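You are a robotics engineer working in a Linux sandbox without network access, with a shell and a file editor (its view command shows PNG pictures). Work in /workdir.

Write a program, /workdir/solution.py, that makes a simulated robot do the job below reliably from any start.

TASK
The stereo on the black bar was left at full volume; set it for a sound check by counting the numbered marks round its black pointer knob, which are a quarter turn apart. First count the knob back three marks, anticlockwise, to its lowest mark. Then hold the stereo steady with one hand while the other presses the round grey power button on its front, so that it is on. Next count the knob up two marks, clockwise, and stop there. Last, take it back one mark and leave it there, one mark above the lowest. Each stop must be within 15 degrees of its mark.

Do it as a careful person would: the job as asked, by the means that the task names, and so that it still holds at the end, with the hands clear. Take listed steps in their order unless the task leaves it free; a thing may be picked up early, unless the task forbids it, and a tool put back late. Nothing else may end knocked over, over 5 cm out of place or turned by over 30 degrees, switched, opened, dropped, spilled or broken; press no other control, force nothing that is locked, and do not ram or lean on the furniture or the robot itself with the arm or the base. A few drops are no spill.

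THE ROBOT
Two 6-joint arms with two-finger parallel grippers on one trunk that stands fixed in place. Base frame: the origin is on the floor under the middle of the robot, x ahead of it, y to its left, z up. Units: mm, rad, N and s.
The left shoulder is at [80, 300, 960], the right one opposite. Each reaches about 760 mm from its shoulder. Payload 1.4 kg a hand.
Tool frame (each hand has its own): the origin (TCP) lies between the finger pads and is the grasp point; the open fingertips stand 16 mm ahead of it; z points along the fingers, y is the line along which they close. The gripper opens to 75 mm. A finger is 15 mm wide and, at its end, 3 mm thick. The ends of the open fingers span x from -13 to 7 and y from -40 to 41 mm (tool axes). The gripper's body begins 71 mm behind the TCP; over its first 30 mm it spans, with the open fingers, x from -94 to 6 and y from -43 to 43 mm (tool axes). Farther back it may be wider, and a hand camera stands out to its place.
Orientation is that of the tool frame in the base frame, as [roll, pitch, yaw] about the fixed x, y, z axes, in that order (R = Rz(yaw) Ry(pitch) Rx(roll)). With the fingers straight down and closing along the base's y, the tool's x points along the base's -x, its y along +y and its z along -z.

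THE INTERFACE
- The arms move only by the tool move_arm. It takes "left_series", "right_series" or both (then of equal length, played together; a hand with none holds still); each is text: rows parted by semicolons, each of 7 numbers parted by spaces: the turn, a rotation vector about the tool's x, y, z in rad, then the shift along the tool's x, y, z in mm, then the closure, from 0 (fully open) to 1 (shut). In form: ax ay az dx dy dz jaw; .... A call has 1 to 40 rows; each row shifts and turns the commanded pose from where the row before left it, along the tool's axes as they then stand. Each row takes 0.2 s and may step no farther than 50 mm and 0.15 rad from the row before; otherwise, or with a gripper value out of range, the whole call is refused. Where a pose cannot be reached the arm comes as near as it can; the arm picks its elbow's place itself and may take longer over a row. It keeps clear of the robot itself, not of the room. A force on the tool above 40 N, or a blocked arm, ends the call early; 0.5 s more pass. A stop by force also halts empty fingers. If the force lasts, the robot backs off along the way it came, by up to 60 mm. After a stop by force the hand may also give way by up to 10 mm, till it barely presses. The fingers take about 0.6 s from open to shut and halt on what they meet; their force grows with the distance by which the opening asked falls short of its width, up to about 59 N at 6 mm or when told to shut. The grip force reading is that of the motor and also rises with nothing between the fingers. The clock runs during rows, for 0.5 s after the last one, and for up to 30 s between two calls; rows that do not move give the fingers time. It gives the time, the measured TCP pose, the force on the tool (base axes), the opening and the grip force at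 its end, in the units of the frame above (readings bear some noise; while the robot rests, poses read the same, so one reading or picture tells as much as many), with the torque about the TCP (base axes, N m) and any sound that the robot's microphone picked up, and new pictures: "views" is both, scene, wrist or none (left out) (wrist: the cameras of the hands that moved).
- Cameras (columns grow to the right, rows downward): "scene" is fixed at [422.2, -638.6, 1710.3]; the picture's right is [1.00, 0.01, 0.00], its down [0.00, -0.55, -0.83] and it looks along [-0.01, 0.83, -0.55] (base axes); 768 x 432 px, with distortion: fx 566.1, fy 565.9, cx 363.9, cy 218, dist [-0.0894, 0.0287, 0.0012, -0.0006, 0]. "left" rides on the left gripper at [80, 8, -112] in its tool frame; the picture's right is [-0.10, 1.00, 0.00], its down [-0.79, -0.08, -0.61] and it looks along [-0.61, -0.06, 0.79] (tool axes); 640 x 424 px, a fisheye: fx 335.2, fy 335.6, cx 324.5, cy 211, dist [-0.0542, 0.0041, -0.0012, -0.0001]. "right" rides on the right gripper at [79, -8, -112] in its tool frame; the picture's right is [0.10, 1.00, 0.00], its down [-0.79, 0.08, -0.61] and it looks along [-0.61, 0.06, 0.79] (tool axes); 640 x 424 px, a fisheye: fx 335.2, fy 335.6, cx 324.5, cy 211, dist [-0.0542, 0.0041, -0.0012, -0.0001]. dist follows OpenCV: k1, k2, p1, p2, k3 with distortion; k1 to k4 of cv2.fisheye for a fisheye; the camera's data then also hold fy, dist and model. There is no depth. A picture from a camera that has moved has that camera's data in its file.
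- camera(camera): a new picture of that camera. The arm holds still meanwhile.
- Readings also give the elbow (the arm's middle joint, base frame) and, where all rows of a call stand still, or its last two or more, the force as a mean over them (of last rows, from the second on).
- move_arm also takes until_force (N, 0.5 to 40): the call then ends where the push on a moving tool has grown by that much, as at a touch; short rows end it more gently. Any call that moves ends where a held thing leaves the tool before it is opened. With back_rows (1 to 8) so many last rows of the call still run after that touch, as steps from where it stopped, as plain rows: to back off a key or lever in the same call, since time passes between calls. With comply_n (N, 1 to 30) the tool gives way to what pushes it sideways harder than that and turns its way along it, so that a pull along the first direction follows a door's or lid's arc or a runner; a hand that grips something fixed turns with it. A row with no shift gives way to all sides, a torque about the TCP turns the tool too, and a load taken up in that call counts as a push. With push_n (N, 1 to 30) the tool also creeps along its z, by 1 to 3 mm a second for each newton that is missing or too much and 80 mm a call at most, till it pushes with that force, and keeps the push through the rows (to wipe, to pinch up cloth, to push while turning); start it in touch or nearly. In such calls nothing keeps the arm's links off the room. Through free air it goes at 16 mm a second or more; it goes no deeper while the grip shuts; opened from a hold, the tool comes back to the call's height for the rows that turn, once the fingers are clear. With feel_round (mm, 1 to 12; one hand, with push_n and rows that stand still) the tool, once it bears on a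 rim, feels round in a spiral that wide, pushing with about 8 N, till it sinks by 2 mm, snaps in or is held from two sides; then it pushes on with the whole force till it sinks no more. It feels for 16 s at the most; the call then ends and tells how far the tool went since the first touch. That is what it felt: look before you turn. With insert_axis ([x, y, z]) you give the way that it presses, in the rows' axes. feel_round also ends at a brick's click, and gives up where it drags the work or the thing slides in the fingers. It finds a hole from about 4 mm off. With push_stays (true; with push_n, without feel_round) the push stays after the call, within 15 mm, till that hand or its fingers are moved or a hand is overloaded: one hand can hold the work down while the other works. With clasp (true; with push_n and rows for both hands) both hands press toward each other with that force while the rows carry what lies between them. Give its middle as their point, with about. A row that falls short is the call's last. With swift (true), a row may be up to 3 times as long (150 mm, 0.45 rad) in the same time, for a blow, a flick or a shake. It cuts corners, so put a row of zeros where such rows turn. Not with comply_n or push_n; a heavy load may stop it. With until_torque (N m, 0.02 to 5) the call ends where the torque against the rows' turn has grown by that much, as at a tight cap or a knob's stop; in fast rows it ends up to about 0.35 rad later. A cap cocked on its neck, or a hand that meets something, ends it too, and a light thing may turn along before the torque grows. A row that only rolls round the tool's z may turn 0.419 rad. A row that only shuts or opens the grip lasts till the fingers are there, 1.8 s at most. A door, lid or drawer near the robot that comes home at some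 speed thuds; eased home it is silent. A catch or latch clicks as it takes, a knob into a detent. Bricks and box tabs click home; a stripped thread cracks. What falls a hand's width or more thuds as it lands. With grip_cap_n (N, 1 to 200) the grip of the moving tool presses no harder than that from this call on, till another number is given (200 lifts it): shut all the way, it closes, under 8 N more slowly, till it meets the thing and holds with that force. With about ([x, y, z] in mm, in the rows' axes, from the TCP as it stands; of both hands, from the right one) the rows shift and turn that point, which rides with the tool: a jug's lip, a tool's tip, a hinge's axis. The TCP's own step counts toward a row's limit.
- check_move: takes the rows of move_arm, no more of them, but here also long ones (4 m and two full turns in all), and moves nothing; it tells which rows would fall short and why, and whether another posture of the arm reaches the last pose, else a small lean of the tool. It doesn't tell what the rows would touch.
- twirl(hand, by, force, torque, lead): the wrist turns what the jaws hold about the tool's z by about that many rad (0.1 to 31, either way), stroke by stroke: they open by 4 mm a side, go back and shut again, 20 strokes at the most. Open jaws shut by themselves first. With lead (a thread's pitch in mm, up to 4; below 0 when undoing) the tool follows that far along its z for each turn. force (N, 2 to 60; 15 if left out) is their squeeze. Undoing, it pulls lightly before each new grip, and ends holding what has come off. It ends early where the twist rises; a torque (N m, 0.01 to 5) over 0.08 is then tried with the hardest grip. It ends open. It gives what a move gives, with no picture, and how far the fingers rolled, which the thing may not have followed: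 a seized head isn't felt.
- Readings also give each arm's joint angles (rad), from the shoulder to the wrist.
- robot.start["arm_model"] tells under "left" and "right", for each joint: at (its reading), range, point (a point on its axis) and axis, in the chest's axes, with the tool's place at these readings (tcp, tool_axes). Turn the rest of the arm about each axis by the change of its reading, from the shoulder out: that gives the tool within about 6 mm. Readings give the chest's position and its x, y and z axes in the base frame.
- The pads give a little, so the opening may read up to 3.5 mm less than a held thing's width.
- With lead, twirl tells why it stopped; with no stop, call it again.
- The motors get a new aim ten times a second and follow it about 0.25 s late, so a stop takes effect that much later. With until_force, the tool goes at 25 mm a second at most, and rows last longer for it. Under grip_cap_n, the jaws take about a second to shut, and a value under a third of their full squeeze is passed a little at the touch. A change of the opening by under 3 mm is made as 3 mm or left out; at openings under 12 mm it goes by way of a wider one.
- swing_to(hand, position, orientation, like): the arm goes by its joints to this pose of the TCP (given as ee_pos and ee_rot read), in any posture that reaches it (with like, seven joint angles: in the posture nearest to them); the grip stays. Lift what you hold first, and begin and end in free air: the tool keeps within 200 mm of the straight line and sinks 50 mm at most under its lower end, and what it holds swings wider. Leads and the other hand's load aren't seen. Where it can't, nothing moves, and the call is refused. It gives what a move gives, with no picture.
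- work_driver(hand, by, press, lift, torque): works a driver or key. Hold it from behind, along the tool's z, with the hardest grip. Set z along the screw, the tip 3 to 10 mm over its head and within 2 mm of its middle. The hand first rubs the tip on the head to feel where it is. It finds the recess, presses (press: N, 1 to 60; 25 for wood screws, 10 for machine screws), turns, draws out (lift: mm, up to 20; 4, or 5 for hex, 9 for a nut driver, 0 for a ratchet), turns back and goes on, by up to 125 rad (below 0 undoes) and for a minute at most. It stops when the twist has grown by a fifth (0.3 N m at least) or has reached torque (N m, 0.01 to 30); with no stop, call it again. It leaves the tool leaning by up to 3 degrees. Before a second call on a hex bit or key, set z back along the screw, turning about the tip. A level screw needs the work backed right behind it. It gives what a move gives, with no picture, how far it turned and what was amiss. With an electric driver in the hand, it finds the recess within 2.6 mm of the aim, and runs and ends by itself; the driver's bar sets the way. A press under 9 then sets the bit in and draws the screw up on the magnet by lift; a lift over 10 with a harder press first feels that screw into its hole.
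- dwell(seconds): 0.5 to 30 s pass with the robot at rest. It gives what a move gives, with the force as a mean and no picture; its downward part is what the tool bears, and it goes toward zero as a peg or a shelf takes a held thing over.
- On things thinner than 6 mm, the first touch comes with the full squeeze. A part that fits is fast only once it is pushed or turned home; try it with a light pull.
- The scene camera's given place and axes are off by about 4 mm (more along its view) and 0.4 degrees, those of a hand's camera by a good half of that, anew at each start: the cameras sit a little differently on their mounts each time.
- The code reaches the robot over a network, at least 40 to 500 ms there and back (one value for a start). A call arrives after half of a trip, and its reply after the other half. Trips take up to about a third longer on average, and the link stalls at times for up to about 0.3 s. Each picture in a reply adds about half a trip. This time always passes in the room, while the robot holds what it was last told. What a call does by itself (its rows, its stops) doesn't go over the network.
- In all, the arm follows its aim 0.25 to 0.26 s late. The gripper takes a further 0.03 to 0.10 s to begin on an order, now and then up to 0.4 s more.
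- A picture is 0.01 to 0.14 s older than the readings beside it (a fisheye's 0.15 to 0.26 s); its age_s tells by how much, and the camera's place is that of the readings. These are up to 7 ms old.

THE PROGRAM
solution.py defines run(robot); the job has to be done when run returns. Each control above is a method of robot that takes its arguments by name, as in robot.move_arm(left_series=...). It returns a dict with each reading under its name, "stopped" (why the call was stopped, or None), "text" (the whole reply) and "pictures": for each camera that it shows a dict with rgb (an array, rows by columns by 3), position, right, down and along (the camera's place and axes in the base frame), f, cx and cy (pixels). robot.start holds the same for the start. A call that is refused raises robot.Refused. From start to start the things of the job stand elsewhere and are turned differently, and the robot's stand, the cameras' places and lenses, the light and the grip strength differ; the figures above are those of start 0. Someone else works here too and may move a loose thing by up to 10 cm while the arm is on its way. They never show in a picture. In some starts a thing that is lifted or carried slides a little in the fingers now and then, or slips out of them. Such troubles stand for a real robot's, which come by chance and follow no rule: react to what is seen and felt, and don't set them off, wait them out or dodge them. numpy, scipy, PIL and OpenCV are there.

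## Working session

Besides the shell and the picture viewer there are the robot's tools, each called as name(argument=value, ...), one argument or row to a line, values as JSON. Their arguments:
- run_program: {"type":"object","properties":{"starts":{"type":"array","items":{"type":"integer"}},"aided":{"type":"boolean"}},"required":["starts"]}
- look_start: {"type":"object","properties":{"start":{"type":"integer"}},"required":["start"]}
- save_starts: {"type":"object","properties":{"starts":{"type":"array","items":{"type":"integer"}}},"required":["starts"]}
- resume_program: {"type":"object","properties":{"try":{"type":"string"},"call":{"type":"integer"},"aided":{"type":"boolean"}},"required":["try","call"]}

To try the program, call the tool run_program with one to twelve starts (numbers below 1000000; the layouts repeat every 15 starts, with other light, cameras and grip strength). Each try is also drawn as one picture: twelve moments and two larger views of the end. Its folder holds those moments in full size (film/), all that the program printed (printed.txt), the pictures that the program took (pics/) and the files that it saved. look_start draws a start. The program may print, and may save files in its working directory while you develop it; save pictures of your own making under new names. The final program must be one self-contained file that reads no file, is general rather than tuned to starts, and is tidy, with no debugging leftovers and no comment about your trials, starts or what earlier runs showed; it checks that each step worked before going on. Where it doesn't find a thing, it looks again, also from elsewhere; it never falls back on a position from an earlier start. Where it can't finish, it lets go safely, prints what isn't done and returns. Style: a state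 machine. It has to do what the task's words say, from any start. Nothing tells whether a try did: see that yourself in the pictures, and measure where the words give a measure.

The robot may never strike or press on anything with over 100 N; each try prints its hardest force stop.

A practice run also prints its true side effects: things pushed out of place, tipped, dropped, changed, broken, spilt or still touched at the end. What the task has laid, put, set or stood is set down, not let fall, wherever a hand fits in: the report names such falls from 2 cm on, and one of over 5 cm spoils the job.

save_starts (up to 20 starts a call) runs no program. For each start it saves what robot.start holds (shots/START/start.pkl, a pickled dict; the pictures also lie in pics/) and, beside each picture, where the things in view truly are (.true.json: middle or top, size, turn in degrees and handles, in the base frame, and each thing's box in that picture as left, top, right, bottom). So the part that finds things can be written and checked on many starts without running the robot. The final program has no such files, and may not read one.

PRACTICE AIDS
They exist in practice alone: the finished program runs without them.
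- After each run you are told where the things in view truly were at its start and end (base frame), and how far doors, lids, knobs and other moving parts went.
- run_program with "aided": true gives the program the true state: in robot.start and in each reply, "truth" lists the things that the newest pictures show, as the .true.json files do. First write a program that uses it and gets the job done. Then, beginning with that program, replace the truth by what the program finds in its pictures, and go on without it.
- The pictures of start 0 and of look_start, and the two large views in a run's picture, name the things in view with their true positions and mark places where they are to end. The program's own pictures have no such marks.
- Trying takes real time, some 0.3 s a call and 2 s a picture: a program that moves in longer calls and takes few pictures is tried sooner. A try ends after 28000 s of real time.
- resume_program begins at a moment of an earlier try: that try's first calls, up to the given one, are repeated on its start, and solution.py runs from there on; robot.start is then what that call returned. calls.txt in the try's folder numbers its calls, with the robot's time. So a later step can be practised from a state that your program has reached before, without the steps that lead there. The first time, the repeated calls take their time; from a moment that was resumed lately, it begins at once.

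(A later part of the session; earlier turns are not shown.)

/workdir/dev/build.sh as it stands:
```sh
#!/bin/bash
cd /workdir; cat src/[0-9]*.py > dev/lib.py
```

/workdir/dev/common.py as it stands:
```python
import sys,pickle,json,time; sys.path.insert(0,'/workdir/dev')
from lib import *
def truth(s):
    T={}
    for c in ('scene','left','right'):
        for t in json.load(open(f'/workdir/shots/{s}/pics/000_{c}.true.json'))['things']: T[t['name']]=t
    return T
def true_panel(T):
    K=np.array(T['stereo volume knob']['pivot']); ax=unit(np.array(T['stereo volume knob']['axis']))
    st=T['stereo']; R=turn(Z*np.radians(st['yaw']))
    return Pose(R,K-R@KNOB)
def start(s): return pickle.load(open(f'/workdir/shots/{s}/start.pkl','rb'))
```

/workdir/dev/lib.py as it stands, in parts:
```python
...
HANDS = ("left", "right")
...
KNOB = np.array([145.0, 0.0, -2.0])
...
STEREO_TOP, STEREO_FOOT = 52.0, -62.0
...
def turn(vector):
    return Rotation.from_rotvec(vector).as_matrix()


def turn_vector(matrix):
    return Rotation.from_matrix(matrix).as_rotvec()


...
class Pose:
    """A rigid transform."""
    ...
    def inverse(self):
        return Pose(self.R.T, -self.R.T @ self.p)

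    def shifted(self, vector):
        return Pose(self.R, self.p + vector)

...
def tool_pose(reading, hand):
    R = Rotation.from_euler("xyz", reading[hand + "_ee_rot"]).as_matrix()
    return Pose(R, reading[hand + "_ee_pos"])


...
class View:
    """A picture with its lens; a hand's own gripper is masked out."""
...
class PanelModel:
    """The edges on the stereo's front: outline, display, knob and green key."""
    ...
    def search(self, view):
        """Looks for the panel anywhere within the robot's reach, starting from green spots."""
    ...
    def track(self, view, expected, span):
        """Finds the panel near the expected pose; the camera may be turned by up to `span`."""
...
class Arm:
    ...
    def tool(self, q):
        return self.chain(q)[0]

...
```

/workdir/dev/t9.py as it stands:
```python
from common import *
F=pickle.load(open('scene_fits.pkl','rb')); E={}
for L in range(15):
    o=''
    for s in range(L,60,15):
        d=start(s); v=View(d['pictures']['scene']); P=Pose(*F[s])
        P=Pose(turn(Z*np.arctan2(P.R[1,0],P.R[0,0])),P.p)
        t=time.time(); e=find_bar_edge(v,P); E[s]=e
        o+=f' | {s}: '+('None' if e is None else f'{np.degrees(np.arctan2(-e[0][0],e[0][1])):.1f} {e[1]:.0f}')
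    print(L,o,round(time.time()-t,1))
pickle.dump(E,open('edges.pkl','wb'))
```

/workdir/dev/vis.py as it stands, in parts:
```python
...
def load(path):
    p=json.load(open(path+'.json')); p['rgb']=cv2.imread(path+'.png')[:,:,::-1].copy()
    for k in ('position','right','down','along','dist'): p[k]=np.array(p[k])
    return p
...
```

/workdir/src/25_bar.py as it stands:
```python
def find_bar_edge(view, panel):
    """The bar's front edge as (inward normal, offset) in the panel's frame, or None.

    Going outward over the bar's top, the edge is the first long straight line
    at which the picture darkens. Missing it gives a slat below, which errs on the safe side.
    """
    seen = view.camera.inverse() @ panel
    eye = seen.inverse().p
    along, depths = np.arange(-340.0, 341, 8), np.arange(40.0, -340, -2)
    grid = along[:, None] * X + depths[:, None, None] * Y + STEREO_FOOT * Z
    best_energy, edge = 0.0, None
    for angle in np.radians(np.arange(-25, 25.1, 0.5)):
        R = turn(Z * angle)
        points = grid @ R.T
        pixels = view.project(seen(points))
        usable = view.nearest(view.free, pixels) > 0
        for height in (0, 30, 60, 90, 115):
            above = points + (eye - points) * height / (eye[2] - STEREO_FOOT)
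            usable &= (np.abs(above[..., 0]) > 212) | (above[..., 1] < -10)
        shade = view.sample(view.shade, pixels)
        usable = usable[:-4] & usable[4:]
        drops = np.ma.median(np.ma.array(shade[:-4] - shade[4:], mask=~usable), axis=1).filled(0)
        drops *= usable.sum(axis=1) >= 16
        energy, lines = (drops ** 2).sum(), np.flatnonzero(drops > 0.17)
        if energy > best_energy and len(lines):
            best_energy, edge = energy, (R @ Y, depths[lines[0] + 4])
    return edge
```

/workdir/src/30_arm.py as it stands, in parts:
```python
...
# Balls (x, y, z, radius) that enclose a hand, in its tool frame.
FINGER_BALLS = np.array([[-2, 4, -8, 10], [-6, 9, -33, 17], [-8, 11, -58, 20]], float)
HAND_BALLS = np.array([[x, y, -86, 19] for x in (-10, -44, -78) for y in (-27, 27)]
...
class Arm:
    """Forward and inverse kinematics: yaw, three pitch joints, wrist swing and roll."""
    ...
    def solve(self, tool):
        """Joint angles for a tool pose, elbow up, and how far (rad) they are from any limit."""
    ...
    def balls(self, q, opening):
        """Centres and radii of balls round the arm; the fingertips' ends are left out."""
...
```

```bash
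cd /workdir; python3 - <<'EOF'
s=open('src/25_bar.py').read()
s=s.replace("(drops ** 2).sum(), np","np.tanh((drops / 0.3) ** 2).sum(), np")
open('src/25_bar.py','w').write(s)
s=open('src/30_arm.py').read()
s=s.replace("[-8, 11, -58, 20]], float)","[-8, 11, -58, 20],\n                         [-45, 8, -68, 16], [-78, 8, -68, 16]], float)")
open('src/30_arm.py','w').write(s)
EOF
cat > src/40_plan.py <<'EOF'
# ---------------------------------------------------------------- planning

GRIP_POINT = np.array([-1.0, 0.0, 9.0])    # tool point that is put on the knob's axis
FINGERTIP = np.array([2.0, 0.0, 15.0])     # tool point that presses
GRIP_DEPTH = 15.0                          # the grip point's distance from the panel
KNOB_OPENING = 62.0
STANDOFF = 28.0
STROKE = np.pi / 4                         # the hand rolls this far to either side of upright


def facing(tilt, yaw=0.0, roll=0.0):
    """Tool axes that point into the stereo, tilted down, with the camera underneath."""
    upright = np.column_stack([-Z, -X, Y])
    return turn(Z * yaw) @ turn(-X * tilt) @ turn(Y * roll) @ upright


def placed(R, tool_point, target):
    return Pose(R, target - R @ tool_point)


def knob_pose(tilt, roll, standoff=0.0):
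    """The tool at the knob, rolled round the knob's axis."""
    return placed(turn(Y * roll) @ facing(tilt), GRIP_POINT, KNOB - Y * (GRIP_DEPTH + standoff))


def box_distance(points, low, high):
    beyond = np.maximum(np.subtract(low, points), np.subtract(points, high))
    return np.linalg.norm(np.maximum(beyond, 0), axis=1) + np.minimum(beyond.max(axis=1), 0)


class Site:
    """The stereo, the bar under it and the room kept free for the speakers beside it."""

    FAR = 1e4

    def __init__(self, panel, bar_edge):
        self.panel, self.to_panel = panel, panel.inverse()
        self.inward, self.edge = bar_edge

    def clearance(self, centres, radii, bar_everywhere=False):
        far, points = self.FAR, self.to_panel(centres)
        on_bar = np.column_stack([np.abs(points[:, 0]), points @ self.inward - self.edge, points[:, 2]])
        distances = [
            box_distance(points, (-200, 0, STEREO_FOOT), (200, 260, STEREO_TOP)),
            box_distance(points, (-72, 12, 0), (72, 140, 74)),
            box_distance(on_bar, (-far, -far if bar_everywhere else 0, -far), (far, far, STEREO_FOOT)),
            box_distance(on_bar, (345, 20, -far), (far, far, 290))]
        return (np.min(distances, axis=0) - radii).min()

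    def ease(self, arm, poses, opening, wanted=(0.25, 25.0)):
        """1 for poses with the wanted joint travel and clearance to spare, below 0 if impossible."""
        worst = 1.0
        for pose in poses:
            q, spare = arm.solve(self.panel @ pose)
            worst = min(worst, spare / wanted[0])
            if worst < 0:
                break
            centres, radii = arm.balls(q, opening)
            tips = radii <= FINGER_BALLS[0, 3]
            tips[2 * len(FINGER_BALLS):] = False
            worst = min(worst, self.clearance(centres[~tips], radii[~tips]) / wanted[1])
        return worst


def plan_knob(site, arms):
    """The hand and the tilt with which a stroke on the knob has most to spare."""
    options = []
    for hand, tilt in product(HANDS, np.radians(np.arange(-5, 41, 2.5))):
        poses = [knob_pose(tilt, roll, standoff) for standoff in (0, 45)
                 for roll in np.linspace(-STROKE - 0.1, STROKE + 0.1, 5)]
        ease = site.ease(arms[hand], poses, KNOB_OPENING)
        options.append((ease - 0.2 * abs(tilt - 0.45), ease, hand, tilt))
    return max(options)


EOF
dev/build.sh; cd dev; python3 t9.py; cat > t10.py <<'EOF'
from common import *
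F=pickle.load(open('scene_fits.pkl','rb')); E=pickle.load(open('edges.pkl','rb'))
for s in range(15):
    d=start(s); P=true_panel(truth(s)); arms={h:Arm(d,h) for h in HANDS}
    t=time.time(); a=plan_knob(Site(P,E[s]),arms); t=time.time()-t; b=plan_knob(Site(P,(Y,-220)),arms)
    print(s,P(KNOB).round(),'edge known: %.2f %s %.1f'%(a[1],a[2],np.degrees(a[3])),' bar far out: %.2f %s %.1f'%(b[1],b[2],np.degrees(b[3])),round(t,1))
    site=Site(P,E[s])
    for h in HANDS:
        print('    ',h,' '.join('%5.2f'%site.ease(arms[h],[knob_pose(t,r,so) for so in (0,45) for r in np.linspace(-STROKE-.1,STROKE+.1,5)],62) for t in np.radians(np.arange(-10,41,5))))
EOF
python3 t10.py
```

```text
0  | 0: -1.0 16 | 15: -1.0 16 | 30: -1.0 16 | 45: -1.0 16 0.2
1  | 1: -7.5 -18 | 16: -7.0 -20 | 31: -6.5 -22 | 46: -7.5 -20 0.3
2  | 2: -1.0 28 | 17: -1.0 28 | 32: -1.0 30 | 47: -1.0 28 0.3
3  | 3: -3.0 4 | 18: -2.5 2 | 33: -3.0 4 | 48: -2.5 4 0.3
4  | 4: -7.0 -34 | 19: -6.0 -36 | 34: -7.0 -34 | 49: -6.5 -34 0.2
5  | 5: 5.5 -6 | 20: 24.5 -126 | 35: 6.0 -8 | 50: 6.0 -6 0.2
6  | 6: 6.0 -4 | 21: 5.5 -4 | 36: 6.0 -4 | 51: 6.0 -4 0.2
7  | 7: 3.5 -120 | 22: 3.5 -122 | 37: 3.0 -120 | 52: 3.0 -120 0.2
8  | 8: 5.0 -10 | 23: 5.5 -8 | 38: 5.5 -8 | 53: 5.5 -8 0.2
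9  | 9: -0.5 10 | 24: -1.0 10 | 39: -1.0 12 | 54: -1.0 10 0.3
10  | 10: -8.0 12 | 25: -7.5 14 | 40: -8.0 12 | 55: -8.0 12 0.3
11  | 11: 2.0 -16 | 26: 2.0 -14 | 41: 2.0 -18 | 56: 2.0 -14 0.3
12  | 12: 6.5 -164 | 27: 6.5 -162 | 42: 6.0 -180 | 57: 5.5 -198 0.2
13  | 13: -1.5 0 | 28: -1.5 -28 | 43: -1.5 4 | 58: -2.0 4 0.3
14  | 14: -5.5 6 | 29: -5.5 6 | 44: -6.0 6 | 59: -5.5 6 0.2
0 [ 643.   14. 1095.] edge known: 1.00 right 15.0  bar far out: 0.17 right 20.0 0.0
     left -8.88 -9.15 -0.94 -0.70 -0.51 -0.30 -0.10 -3.27 -3.36 -3.47 -3.59
     right  1.00  1.00  1.00  1.00  1.00  1.00  0.43 -0.43 -0.74 -0.36 -1.16
1 [ 665.  -75. 1095.] edge known: 1.00 right 20.0  bar far out: 0.47 right 25.0 0.0
     left  0.47 -0.08 -0.39 -0.41 -1.03 -0.34 -0.81 -1.33 -1.89 -0.01 -0.41
     right  0.61  0.68  0.75  0.82  0.89  0.95  1.00  0.47 -0.15 -1.11 -2.16
2 [ 554. -206. 1094.] edge known: 1.00 right 25.0  bar far out: 1.00 right 30.0 0.1
     left -0.11 -0.16 -0.54 -0.13 -0.46 -0.85 -1.28 -1.74 -2.23 -2.76 -0.24
     right  1.00  1.00  1.00  1.00  1.00  1.00  1.00  1.00  1.00  0.72  0.34
3 [ 632. -262. 1095.] edge known: 1.00 right 25.0  bar far out: 1.00 right 30.0 0.1
     left -3.59 -3.28 -3.10 -3.00 -2.97 -3.00 -3.08 -3.22 -3.42 -3.67 -3.99
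     right  1.00  1.00  1.00  1.00  1.00  1.00  1.00  1.00  1.00  0.72  0.34
4 [ 629. -125. 1095.] edge known: 1.00 right 25.0  bar far out: 1.00 right 30.0 0.1
     left -0.01 -0.33 -0.34 -0.87 -0.30 -0.69 -1.14 -1.62 -2.14 -0.00 -0.34
     right  0.43  0.52  0.61  0.70  0.79  0.88  0.96  1.00  1.00  0.56 -0.37
5 [ 571. -250. 1095.] edge known: 1.00 right 25.0  bar far out: 1.00 right 30.0 0.1
     left -0.79 -0.58 -0.47 -0.44 -0.47 -0.55 -0.70 -0.90 -1.16 -1.48 -1.85
     right  1.00  1.00  1.00  1.00  1.00  1.00  1.00  1.00  1.00  0.72  0.34
6 [ 528. -132. 1095.] edge known: 1.00 left 25.0  bar far out: 0.69 left 27.5 0.0
     left  1.00  1.00  1.00  1.00  1.00  1.00  1.00  1.00  0.26 -0.15 -1.10
     right -0.52 -1.66 -6.60 -5.00 -4.60 -4.69 -5.28 -5.87 -6.44 -6.99 -7.51
7 [ 491. -107. 1095.] edge known: 0.84 right 12.5  bar far out: 0.60 right 35.0 0.1
     left -0.07  0.01  0.41  0.62  0.43  0.27 -0.39 -0.90 -0.13 -0.89 -1.66
     right -0.04  0.02  0.35  0.62  0.77  0.78  0.63  0.55  0.54  0.60  0.31
8 [ 525. -144. 1095.] edge known: 1.00 left 22.5  bar far out: 0.68 left 25.0 0.0
     left  1.00  1.00  1.00  1.00  1.00  1.00  1.00  0.97  0.13 -0.24 -1.19
     right -0.44 -1.05 -6.61 -4.83 -4.48 -4.34 -4.80 -5.39 -5.97 -6.52 -7.05
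9 [ 678.   58. 1095.] edge known: 1.00 right 2.5  bar far out: -0.00 left 12.5 0.0
     left -10.95 -1.04 -0.55 -0.21 -0.04 -2.39 -2.64 -2.86 -3.08 -3.30 -3.53
     right  1.00  1.00  1.00  0.86  0.26 -0.10 -0.04 -0.71 -0.09 -0.71 -1.40
10 [ 487. -103. 1095.] edge known: 1.00 right 25.0  bar far out: 1.00 right 30.0 0.1
     left -0.29 -0.10  0.05 -0.00 -0.04 -0.53 -1.74 -0.59 -1.29 -1.98 -2.65
     right  1.00  1.00  1.00  1.00  1.00  1.00  1.00  1.00  1.00  0.72  0.34
11 [ 496. -265. 1095.] edge known: 1.00 left 7.5  bar far out: -0.05 left 25.0 0.0
     left  1.00  1.00  1.00  1.00  0.85  0.20 -0.12 -0.05 -0.73 -1.48 -2.31
     right -0.14 -0.03 -0.15 -0.36 -0.43 -0.33 -0.98 -2.56 -2.94 -3.20 -3.38
12 [ 524. -196. 1095.] edge known: 1.00 right 27.5  bar far out: 1.00 right 30.0 0.0
     left -1.31 -0.99 -0.71 -0.39 -0.04 -0.78 -1.55 -0.30 -0.83 -1.40 -2.00
     right -0.83 -0.57 -0.29 -0.53 -0.23 -0.09  0.37  0.85  1.00  0.72  0.34
13 [ 481. -173. 1095.] edge known: 1.00 right 25.0  bar far out: 1.00 right 30.0 0.1
     left -0.11  0.12  0.25 -0.02 -0.66 -0.40 -1.19 -1.96 -2.72 -0.41 -0.88
     right  1.00  1.00  1.00  1.00  1.00  1.00  1.00  1.00  1.00  0.72  0.34
14 [ 537. -310. 1095.] edge known: 1.00 right 25.0  bar far out: 1.00 right 30.0 0.1
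     left -4.01 -3.41 -3.17 -3.04 -2.96 -2.90 -2.88 -2.89 -2.95 -3.05 -3.20
     right  1.00  1.00  1.00  1.00  1.00  1.00  1.00  1.00  1.00  0.72  0.34
```

```bash
cd /workdir; cat dev/lib.py > solution.py; cat >> solution.py <<'EOF'
import pickle
def run(robot):
    r=robot.start; M=PanelModel(); v=View(r['pictures']['scene']); g=M.search(v); P=v.camera@g.seen
    h='right'; arm=Arm(r,h); log=[]
    def swing(T):
        return robot.swing_to(hand=h,position=list(T.p),orientation=list(Rotation.from_matrix(T.R).as_euler('xyz')))
    def rec(tag,r,cmd):
        T=tool_pose(r,h); q=np.array(r[h+'_joint angles'])[arm.joints]
        print(f'{tag:10s}',r['clock'],(P.R.T@(T.p-cmd.p)).round(1),np.degrees(P.R.T@turn_vector(T.R@cmd.R.T)).round(1),((q-arm.solve(cmd)[0])*1000).round().astype(int),r[h+'_wrist_force'],r['stopped'] or '')
        r['hand']=h; r['cmd']=(cmd.R,cmd.p); r['tag']=tag; log.append(r)
    def rows(cmd,poses,jaw=0):
        out=[]
        for p in poses:
            d=cmd.inverse()@p; out.append(' '.join('%.5f'%x for x in np.r_[turn_vector(d.R),d.p,jaw])); cmd=p
        return '; '.join(out)
    swing(arm.tool(np.array([0,-0.65,1.95,0.95,np.pi/2,0])))
    cmd=P@knob_pose(0.44,0,60); rec('swing',swing(cmd),cmd)
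    def go(tag,poses,views='wrist'):
        nonlocal cmd
        r=robot.move_arm(right_series=rows(cmd,poses),views=views); cmd=poses[-1]; rec(tag,r,cmd)
    go('still',[cmd]); 
    rec('dwell',robot.dwell(seconds=2),cmd)
    for ax,name in ((X,'x'),(Z,'z'),(Y,'y')):
        for d in (2,2,2,2,-2,-2,-2,-2,-2,-2,15,-11):
            go(f'{name}{d}',[cmd.shifted(P.R@ax*d)])
    a=0
    for b in (0.8,-0.8,-0.75,-0.7,0.8,0.75,0.7,0):
        n=int(abs(b-a)/0.1)+1
        go(f'roll{b}',[P@knob_pose(0.44,x,60) for x in np.linspace(a,b,n+1)[1:]]); a=b
    pickle.dump(log,open('log.pkl','wb'))
EOF
```

```text
(no output)
```

run_program(
  starts=[4],
)

```text
start 4: the program ran to its end; ended at 52 s after 48 calls; force stops 0; side effects: none; picture: runs/006_start4/film.png
truly, at the start (base frame, mm): stereo volume knob middle [621.0, -126.0, 1095.0], turned to 270.0 degrees (shut 0.0, open 270.0); stereo middle [741.0, 34.0, 1097.0], turned -83.0 degrees; stereo power button middle [589.0, 177.0, 1085.0], slid to -0.0 (shut 0.0, open 3.0); stereo play button middle [603.0, 58.0, 1070.0], slid to -0.0 (shut 0.0, open 3.0); stereo rewind button middle [611.0, -2.0, 1070.0], slid to -0.0 (shut 0.0, open 3.0); loudspeaker middle [670.0, 500.0, 1135.0], turned -90.0 degrees
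truly, at the end (base frame, mm): stereo volume knob middle [621.0, -126.0, 1095.0], turned to 270.0 degrees (shut 0.0, open 270.0); stereo middle [741.0, 34.0, 1097.0], turned -83.0 degrees; stereo power button middle [589.0, 177.0, 1085.0], slid to -0.0 (shut 0.0, open 3.0); stereo rewind button middle [611.0, -2.0, 1070.0], slid to -0.0 (shut 0.0, open 3.0); stereo play button middle [603.0, 58.0, 1070.0], slid to -0.0 (shut 0.0, open 3.0); stereo tape lid middle [686.0, 27.0, 1167.0], turned to -0.0 degrees (shut 0.0, open 100.0); loudspeaker middle [670.0, 500.0, 1135.0], turned -90.0 degrees; speaker lead middle [930.0, -332.0, 1040.0]
truly, parts that move: stereo volume knob turns from 0 (shut) to 270 (open) degrees: 270 at the start, 270 to 270 on the way, 270 at the end; stereo power button slides from 0 (shut) to 3 (open) mm: -0 at the start, -0 to -0 on the way, -0 at the end; stereo play button slides from 0 (shut) to 3 (open) mm: -0 at the start, -0 to -0 on the way, -0 at the end; stereo rewind button slides from 0 (shut) to 3 (open) mm: -0 at the start, -0 to -0 on the way, -0 at the end; stereo tape lid turns from 0 (shut) to 100 (open) degrees: -0 at the start, -0 to -0 on the way, -0 at the end
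0.3] [-1 -7  2 -3 -3 -8] [-4.6, -1.5, -2.6] 
z-2        21.5 [ 0.  -1.   4.1] [ 0.3 -0.2  0.3] [-1 -7 -4  5 -3 -6] [-0.1, -1.4, 0.5] 
z-2        22.3 [ 0.  -0.7  5.4] [ 0.3 -0.2  0.3] [ -1  -6 -11   9  -3  -6] [1.3, 0.1, 1.7] 
z-2        23.1 [ 0.2 -0.7  5.1] [ 0.3 -0.2  0.3] [  0  -6 -11   9  -3  -6] [1.0, 1.1, 2.4] 
z-2        23.9 [ 0.6 -1.3  2.9] [ 0.  -0.3  0.2] [ 0 -6 -5  8 -3 -8] [0.9, 0.4, 1.4] 
z-2        24.7 [ 0.4 -1.2  3.1] [ 0.  -0.2  0.4] [ 0 -6 -6  9 -3 -6] [0.8, 0.8, 2.6] 
z15        25.5 [ 0.3 -0.9 -0.2] [ 0.3 -0.2  0.4] [-1 -5 10 -9 -4 -6] [-6.9, -3.3, -4.4] 
z-11       26.3 [-0.  -0.1  5.1] [ 0.4 -0.1  0.4] [  0  -4 -11   7  -3  -6] [1.3, -0.4, 2.5] 
y2         27.1 [ 0.1 -2.7  2.5] [ 0.2 -0.2  0.3] [  1 -11   5   4  -2  -5] [-2.3, -1.2, 0.4] 
y2         28.1 [ 1.2 -3.1 -0.5] [-0.1 -0.3  0.2] [ -1 -10  11   3  -1  -5] [-7.6, -3.8, -4.4] 
y2         28.9 [ 0.5 -2.9 -1.1] [-0.2 -0.3  0.2] [ 1 -8 12  0  0 -4] [-2.6, -1.9, -2.0] 
y2         29.8 [-0.1 -1.5  0.8] [ 0.  -0.2  0.2] [ 2 -6  5 -1  2 -3] [-6.1, -3.1, -4.2] 
y-2        30.5 [-0.2  0.2  1.1] [ 0.2 -0.2  0.2] [ 2  0 -4  0  0 -4] [2.0, 1.0, 1.0] 
y-2        31.4 [-0.2  2.   0.7] [ 0.  -0.2  0.2] [  0   7 -10   1  -1  -5] [3.2, 1.6, 2.2] 
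y-2        32.2 [-1.   2.9 -2.1] [-0.2 -0.4  0.2] [ -1  15 -14   2  -2  -5] [5.4, 2.2, 2.8] 
y-2        33.0 [-0.1  2.4 -3.3] [-0.5 -0.4  0.2] [ -2  15 -11   5  -3  -6] [4.0, 2.8, 1.8] 
y-2        33.8 [-0.5  3.  -3.4] [-0.5 -0.4  0.3] [ -2  17 -15   6  -5  -6] [5.2, 1.5, 2.0] 
y-2        34.6 [-0.2  2.6 -3.4] [-0.5 -0.4  0.3] [ -3  15 -12   7  -6  -7] [4.3, 1.1, 2.0] 
y15        35.4 [-0.2 -4.2  0.2] [ 0.  -0.3  0.1] [  4 -15  19  -3   4  -4] [-6.7, -3.3, -3.5] 
y-11       36.2 [-0.4  2.3 -6.3] [-0.8 -0.5  0.2] [ 0 15 -4  2 -3 -6] [5.0, 2.8, 1.9] 
roll0.8    38.6 [ 0.   1.2 -5. ] [-0.7 -0.6 -0.1] [ 2 11 -4  8  6 -9] [4.1, 1.3, 1.7] 
roll-0.8   42.6 [ 1.6 -1.3  6.7] [0.5 0.6 0.2] [ -3 -15  -5   8  -9   4] [0.7, -0.8, 1.9] 
roll-0.75  43.4 [ 0.6 -1.3  3.1] [ 0.5 -0.2 -0.1] [ 2 -6  3 -8  8 -7] [-3.8, -2.7, -1.8] 
roll-0.7   44.2 [-0.4 -1.8 -2.2] [-0.3 -0.3 -0.1] [4 0 7 0 7 0] [-2.7, -2.1, -2.6] 
roll0.8    48.1 [ 0.1  2.1 -3.1] [-0.6 -0.6 -0.2] [  2  11 -13  13   8  -9] [6.2, 1.5, 1.9] 
roll0.75   48.9 [ 1.3  1.3 -7.1] [-0.8  0.3 -0.2] [-5 11  6 -5 -5  6] [-0.7, 0.9, -2.8] 
roll0.7    49.9 [ 1.   1.4 -7.3] [-0.6  0.5 -0.1] [ -5  11  11 -14  -4   8] [1.0, -0.4, -1.0] 
roll0      52.0 [ 1.1 -1.2  2.2] [0.4 0.4 0. ] [-3 -9  8 -7 -6  3] [-6.9, -4.3, -4.6]
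```

```bash
cd /workdir/dev; cat > t11.py <<'EOF'
from common import *
log=pickle.load(open('../runs/006_start4/log.pkl','rb')); M=PanelModel(); Q=true_panel(truth(4)); A=Q; arm=Arm(start(4),'right')
np.set_printoptions(suppress=True,linewidth=200)
for r in log:
    if not r.get('pictures'): continue
    T=tool_pose(r,'right'); v=View(r['pictures']['right'],T,r['right_width']); t=time.time()
    g=M.track(v,v.camera.inverse()@A,0.12 if A is Q else 0.04)
    if g is None: print(r['tag'],'none'); continue
    A=v.camera@g.seen; cmd=Pose(*r['cmd']); q=np.array(r['right_joint angles'])[arm.joints]
    real=A.inverse()@T; read=Q.inverse()@T; c=Q.inverse()@cmd
    print(f"{r['tag']:9s}",g.matches,round(g.share,2),'cmd',(c(GRIP_POINT)-KNOB).round(1),'read-cmd',(read(GRIP_POINT)-c(GRIP_POINT)).round(1),'seen-read',(real(GRIP_POINT)-read(GRIP_POINT)).round(1),np.degrees(turn_vector(real.R@read.R.T)).round(1),((q-arm.solve(cmd)[0])*1000).round().astype(int),round(time.time()-t,2))
EOF
python3 t11.py
```

```text
still     165 0.96 cmd [  5.5 -77.8  -8.4] read-cmd [-0.2 -3.4 -2.7] seen-read [-2.4  2.5 -7.7] [-0.8  3.  -1.9] [ 0 -6  8  7 -6 -8] 0.45
x2        167 0.97 cmd [  7.5 -77.8  -8.4] read-cmd [-1.2 -2.7 -2.1] seen-read [-3.4  2.2 -7.9] [-0.9  3.  -1.8] [ 3 -5  5  8 -2 -6] 0.11
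x2        165 0.96 cmd [  9.5 -77.8  -8.4] read-cmd [-0.9 -2.4 -2.3] seen-read [-4.1  1.9 -7.4] [-1.2  2.9 -1.7] [ 5 -2  3  7  3 -3] 0.11
x2        162 0.95 cmd [ 11.5 -77.8  -8.4] read-cmd [-0.6 -2.  -2.2] seen-read [-3.8  1.9 -7.2] [-1.2  3.  -1.8] [ 5 -1  0  8  5 -1] 0.09
x2        163 0.96 cmd [ 13.5 -77.8  -8.4] read-cmd [-0.1 -1.3 -2.4] seen-read [-3.9  2.1 -7.4] [-1.   3.  -1.7] [ 3  1 -2  9  5 -1] 0.1
x-2       163 0.96 cmd [ 11.5 -77.8  -8.4] read-cmd [ 0.4 -1.5 -2.7] seen-read [-2.1  2.6 -7.1] [-1.1  3.  -1.8] [ 1  0  0  8  2 -1] 0.11
x-2       164 0.96 cmd [  9.5 -77.8  -8.4] read-cmd [ 1.7 -1.7 -2.1] seen-read [-1.1  2.6 -7.3] [-1.1  3.  -1.9] [-2 -3  3  7 -2 -3] 0.1
x-2       162 0.96 cmd [  7.5 -77.8  -8.4] read-cmd [ 1.6 -2.1 -2.3] seen-read [-1.1  2.6 -7.2] [-1.1  3.  -2. ] [-4 -4  5  6 -6 -6] 0.11
x-2       165 0.96 cmd [  5.5 -77.8  -8.4] read-cmd [ 1.3 -2.6 -2.1] seen-read [-0.7  2.5 -7.2] [-1.1  3.  -2. ] [-2 -6  8  5 -6 -8] 0.11
x-2       164 0.96 cmd [  3.5 -77.7  -8.4] read-cmd [ 1.3 -2.9 -1.7] seen-read [-0.5  2.4 -7.4] [-1.2  3.  -2. ] [-2 -8 11  4 -6 -8] 0.1
x-2       165 0.96 cmd [  1.5 -77.7  -8.4] read-cmd [ 1.3 -3.3 -1.2] seen-read [-0.3  2.7 -7.7] [-0.9  3.  -2. ] [ -2 -11  11   5  -5  -7] 0.12
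x15       166 0.97 cmd [ 16.5 -77.9  -8.4] read-cmd [-1.1  0.2 -0.7] seen-read [-7.4  1.3 -7.8] [-1.2  3.  -1.5] [ 4  5 -7  6  5  0] 0.11
x-11      164 0.96 cmd [  5.5 -77.8  -8.4] read-cmd [ 2.2 -1.7 -0.3] seen-read [ 1.1  3.  -7.1] [-1.3  3.  -2.1] [-3 -6  7  2 -4 -8] 0.12
z2        164 0.96 cmd [  5.5 -77.8  -6.4] read-cmd [ 1.2 -1.6 -2.3] seen-read [-1.2  2.6 -7.3] [-1.2  3.  -1.9] [-3 -6 13 -6 -4 -8] 0.12
z2        165 0.95 cmd [  5.5 -77.8  -4.4] read-cmd [ 0.5 -1.1 -1.6] seen-read [-1.2  2.6 -7.1] [-1.2  3.  -1.9] [-1 -7 13 -9 -4 -8] 0.11
z2        166 0.96 cmd [  5.5 -77.8  -2.4] read-cmd [ 0.7 -0.9 -0.5] seen-read [-1.5  2.3 -7.8] [-1.1  3.  -1.9] [ -3  -7  12 -10  -4  -8] 0.1
z2        168 0.95 cmd [  5.5 -77.8  -0.4] read-cmd [ 0.5 -0.9  0.3] seen-read [-1.4  2.4 -7. ] [-1.3  3.  -1.9] [ -3  -8  11 -11  -4  -8] 0.1
z-2       165 0.94 cmd [  5.5 -77.8  -2.4] read-cmd [ 0.4 -0.9  2.2] seen-read [-1.9  2.6 -7.2] [-1.   3.  -1.8] [-1 -7  2 -3 -3 -8] 0.11
z-2       169 0.97 cmd [  5.5 -77.8  -4.4] read-cmd [-0.1 -1.   4.2] seen-read [-1.6  2.6 -7.2] [-1.   3.  -1.9] [-1 -7 -4  5 -3 -6] 0.1
z-2       169 0.97 cmd [  5.5 -77.8  -6.4] read-cmd [-0.  -0.7  5.5] seen-read [-1.5  2.7 -6.7] [-1.3  3.  -1.9] [ -1  -6 -11   9  -3  -6] 0.1
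z-2       166 0.96 cmd [  5.5 -77.8  -8.4] read-cmd [ 0.2 -0.7  5.2] seen-read [-1.7  2.8 -6.8] [-1.   3.  -1.8] [  0  -6 -11   9  -3  -6] 0.11
z-2       164 0.96 cmd [  5.5 -77.7 -10.4] read-cmd [ 0.6 -1.4  2.9] seen-read [-2.   2.5 -7.2] [-1.1  3.  -1.8] [ 0 -6 -5  8 -3 -8] 0.12
z-2       166 0.97 cmd [  5.5 -77.7 -12.4] read-cmd [ 0.3 -1.2  3.1] seen-read [-1.6  2.7 -7.5] [-0.8  3.  -1.9] [ 0 -6 -6  9 -3 -6] 0.12
z15       164 0.94 cmd [  5.5 -77.8   2.6] read-cmd [ 0.3 -0.8 -0.1] seen-read [-1.7  1.9 -9.6] [-1.3  2.9 -1.9] [-1 -5 10 -9 -4 -6] 0.11
z-11      169 0.97 cmd [  5.5 -77.8  -8.4] read-cmd [-0.1 -0.1  5.2] seen-read [-1.9  2.7 -5.7] [-1.2  3.  -1.8] [  0  -4 -11   7  -3  -6] 0.1
y2        166 0.96 cmd [  5.5 -75.8  -8.4] read-cmd [ 0.1 -2.7  2.5] seen-read [-2.   2.3 -7. ] [-1.2  3.  -1.9] [  1 -11   5   4  -2  -5] 0.12
y2        162 0.96 cmd [  5.6 -73.8  -8.4] read-cmd [ 1.2 -3.1 -0.5] seen-read [-3.2  1.8 -7.3] [-1.2  3.  -1.7] [ -1 -10  11   3  -1  -5] 0.11
y2        162 0.96 cmd [  5.6 -71.8  -8.4] read-cmd [ 0.5 -2.9 -1.1] seen-read [-2.9  1.9 -7.2] [-1.1  3.  -1.7] [ 1 -8 12  0  0 -4] 0.11
y2        163 0.96 cmd [  5.6 -69.8  -8.4] read-cmd [-0.1 -1.5  0.8] seen-read [-3.1  0.9 -8.4] [-1.1  2.9 -1.7] [ 2 -6  5 -1  2 -3] 0.12
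y-2       162 0.96 cmd [  5.6 -71.8  -8.4] read-cmd [-0.2  0.2  1.1] seen-read [-3.2  2.3 -7.6] [-1.1  3.  -1.7] [ 2  0 -4  0  0 -4] 0.1
y-2       163 0.96 cmd [  5.6 -73.8  -8.4] read-cmd [-0.2  2.   0.7] seen-read [-3.2  2.4 -7.1] [-1.1  3.  -1.8] [  0   7 -10   1  -1  -5] 0.1
y-2       161 0.96 cmd [  5.5 -75.8  -8.4] read-cmd [-1.   2.9 -2.1] seen-read [-2.3  2.7 -7.1] [-1.1  3.  -1.8] [ -1  15 -14   2  -2  -5] 0.11
y-2       163 0.97 cmd [  5.5 -77.8  -8.4] read-cmd [-0.1  2.4 -3.4] seen-read [-2.3  2.6 -7.8] [-1.   2.9 -1.8] [ -2  15 -11   5  -3  -6] 0.11
y-2       162 0.98 cmd [  5.5 -79.8  -8.4] read-cmd [-0.5  3.  -3.5] seen-read [-1.8  2.6 -7.9] [-1.1  2.9 -1.9] [ -2  17 -15   6  -5  -6] 0.11
y-2       165 0.98 cmd [  5.5 -81.8  -8.4] read-cmd [-0.2  2.6 -3.4] seen-read [-1.7  3.1 -8.3] [-0.7  3.  -2. ] [ -3  15 -12   7  -6  -7] 0.12
y15       162 0.96 cmd [  5.6 -66.8  -8.4] read-cmd [-0.2 -4.2  0.2] seen-read [-2.8  0.6 -8.5] [-1.2  2.9 -1.7] [  4 -15  19  -3   4  -4] 0.12
y-11      159 0.96 cmd [  5.5 -77.8  -8.4] read-cmd [-0.3  2.3 -6.4] seen-read [-2.6  3.7 -5.8] [-0.9  3.  -1.9] [ 0 15 -4  2 -3 -6] 0.11
roll0.8   159 0.95 cmd [  5.5 -77.8  -8.4] read-cmd [ 0.1  1.2 -5.1] seen-read [-1.6  3.5 -3.6] [-2.6  2.8 -1.3] [ 2 11 -4  8  6 -9] 0.11
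roll-0.8  82 0.96 cmd [  5.5 -77.8  -8.4] read-cmd [ 1.5 -1.3  6.8] seen-read [-0.5  3.3 -8.5] [-1.   3.  -1.6] [ -3 -15  -5   8  -9   4] 0.09
roll-0.75 82 0.98 cmd [  5.5 -77.8  -8.4] read-cmd [ 0.6 -1.3  3.2] seen-read [-1.6  3.4 -8.4] [-0.4  2.2 -1.3] [ 2 -6  3 -8  8 -7] 0.08
roll-0.7  81 0.95 cmd [  5.5 -77.8  -8.4] read-cmd [-0.3 -1.8 -2.2] seen-read [-3.4  2.5 -8.3] [-0.2  2.  -1.3] [4 0 7 0 7 0] 0.09
roll0.8   154 0.93 cmd [  5.5 -77.8  -8.4] read-cmd [ 0.2  2.1 -3.2] seen-read [-0.8  3.8 -4.4] [-2.6  3.3 -1.3] [  2  11 -13  13   8  -9] 0.11
roll0.75  161 0.94 cmd [  5.5 -77.8  -8.4] read-cmd [ 1.4  1.3 -7.2] seen-read [ 0.4  4.7 -2.4] [-2.2  3.9 -1.6] [-5 11  6 -5 -5  6] 0.11
roll0.7   174 0.95 cmd [  5.5 -77.8  -8.4] read-cmd [ 1.1  1.4 -7.4] seen-read [ 0.7  3.9 -4.5] [-2.5  3.8 -1.7] [ -5  11  11 -14  -4   8] 0.1
roll0     166 0.96 cmd [  5.5 -77.8  -8.4] read-cmd [ 1.  -1.2  2.3] seen-read [-1.6  3.  -7.6] [-0.9  3.8 -1.9] [-3 -9  8 -7 -6  3] 0.12
```

```bash
cd /workdir/dev; cat > t12.py <<'EOF'
from common import *
log=pickle.load(open('../runs/006_start4/log.pkl','rb')); arm=Arm(start(4),'right')
np.set_printoptions(suppress=True,linewidth=200)
def jac(q):
    T=arm.tool(q); J=[]
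    for d in np.eye(6)*1e-4:
        S=arm.tool(q+d); J.append(np.r_[(S.p-T.p)/1000,turn_vector(S.R@T.R.T)]/1e-4)
    return np.array(J).T
E=[];Tq=[]
for r in log:
    q=arm.solve(tool_pose(r,'right'))[0]; e=arm.solve(Pose(*r['cmd']))[0]-q
    E.append(e); Tq.append(jac(q).T@np.r_[r['right_wrist_force'],r['right_moment']])
E=np.array(E);Tq=np.array(Tq)
for j in range(6):
    c=np.polyfit(E[:,j],Tq[:,j],1); print(j,c.round(2),np.corrcoef(E[:,j],Tq[:,j])[0,1].round(2),np.abs(Tq[:,j]).max().round(2))
EOF
python3 t12.py
```

```text
0 [-25.37  -0.15] -0.15 0.91
1 [20.26  0.13] 0.26 1.3
2 [-143.38    0.07] -0.85 3.06
3 [56.13  0.46] 0.4 2.05
4 [-5.68  0.08] -0.13 0.44
5 [-1.84 -0.03] -0.1 0.17
```

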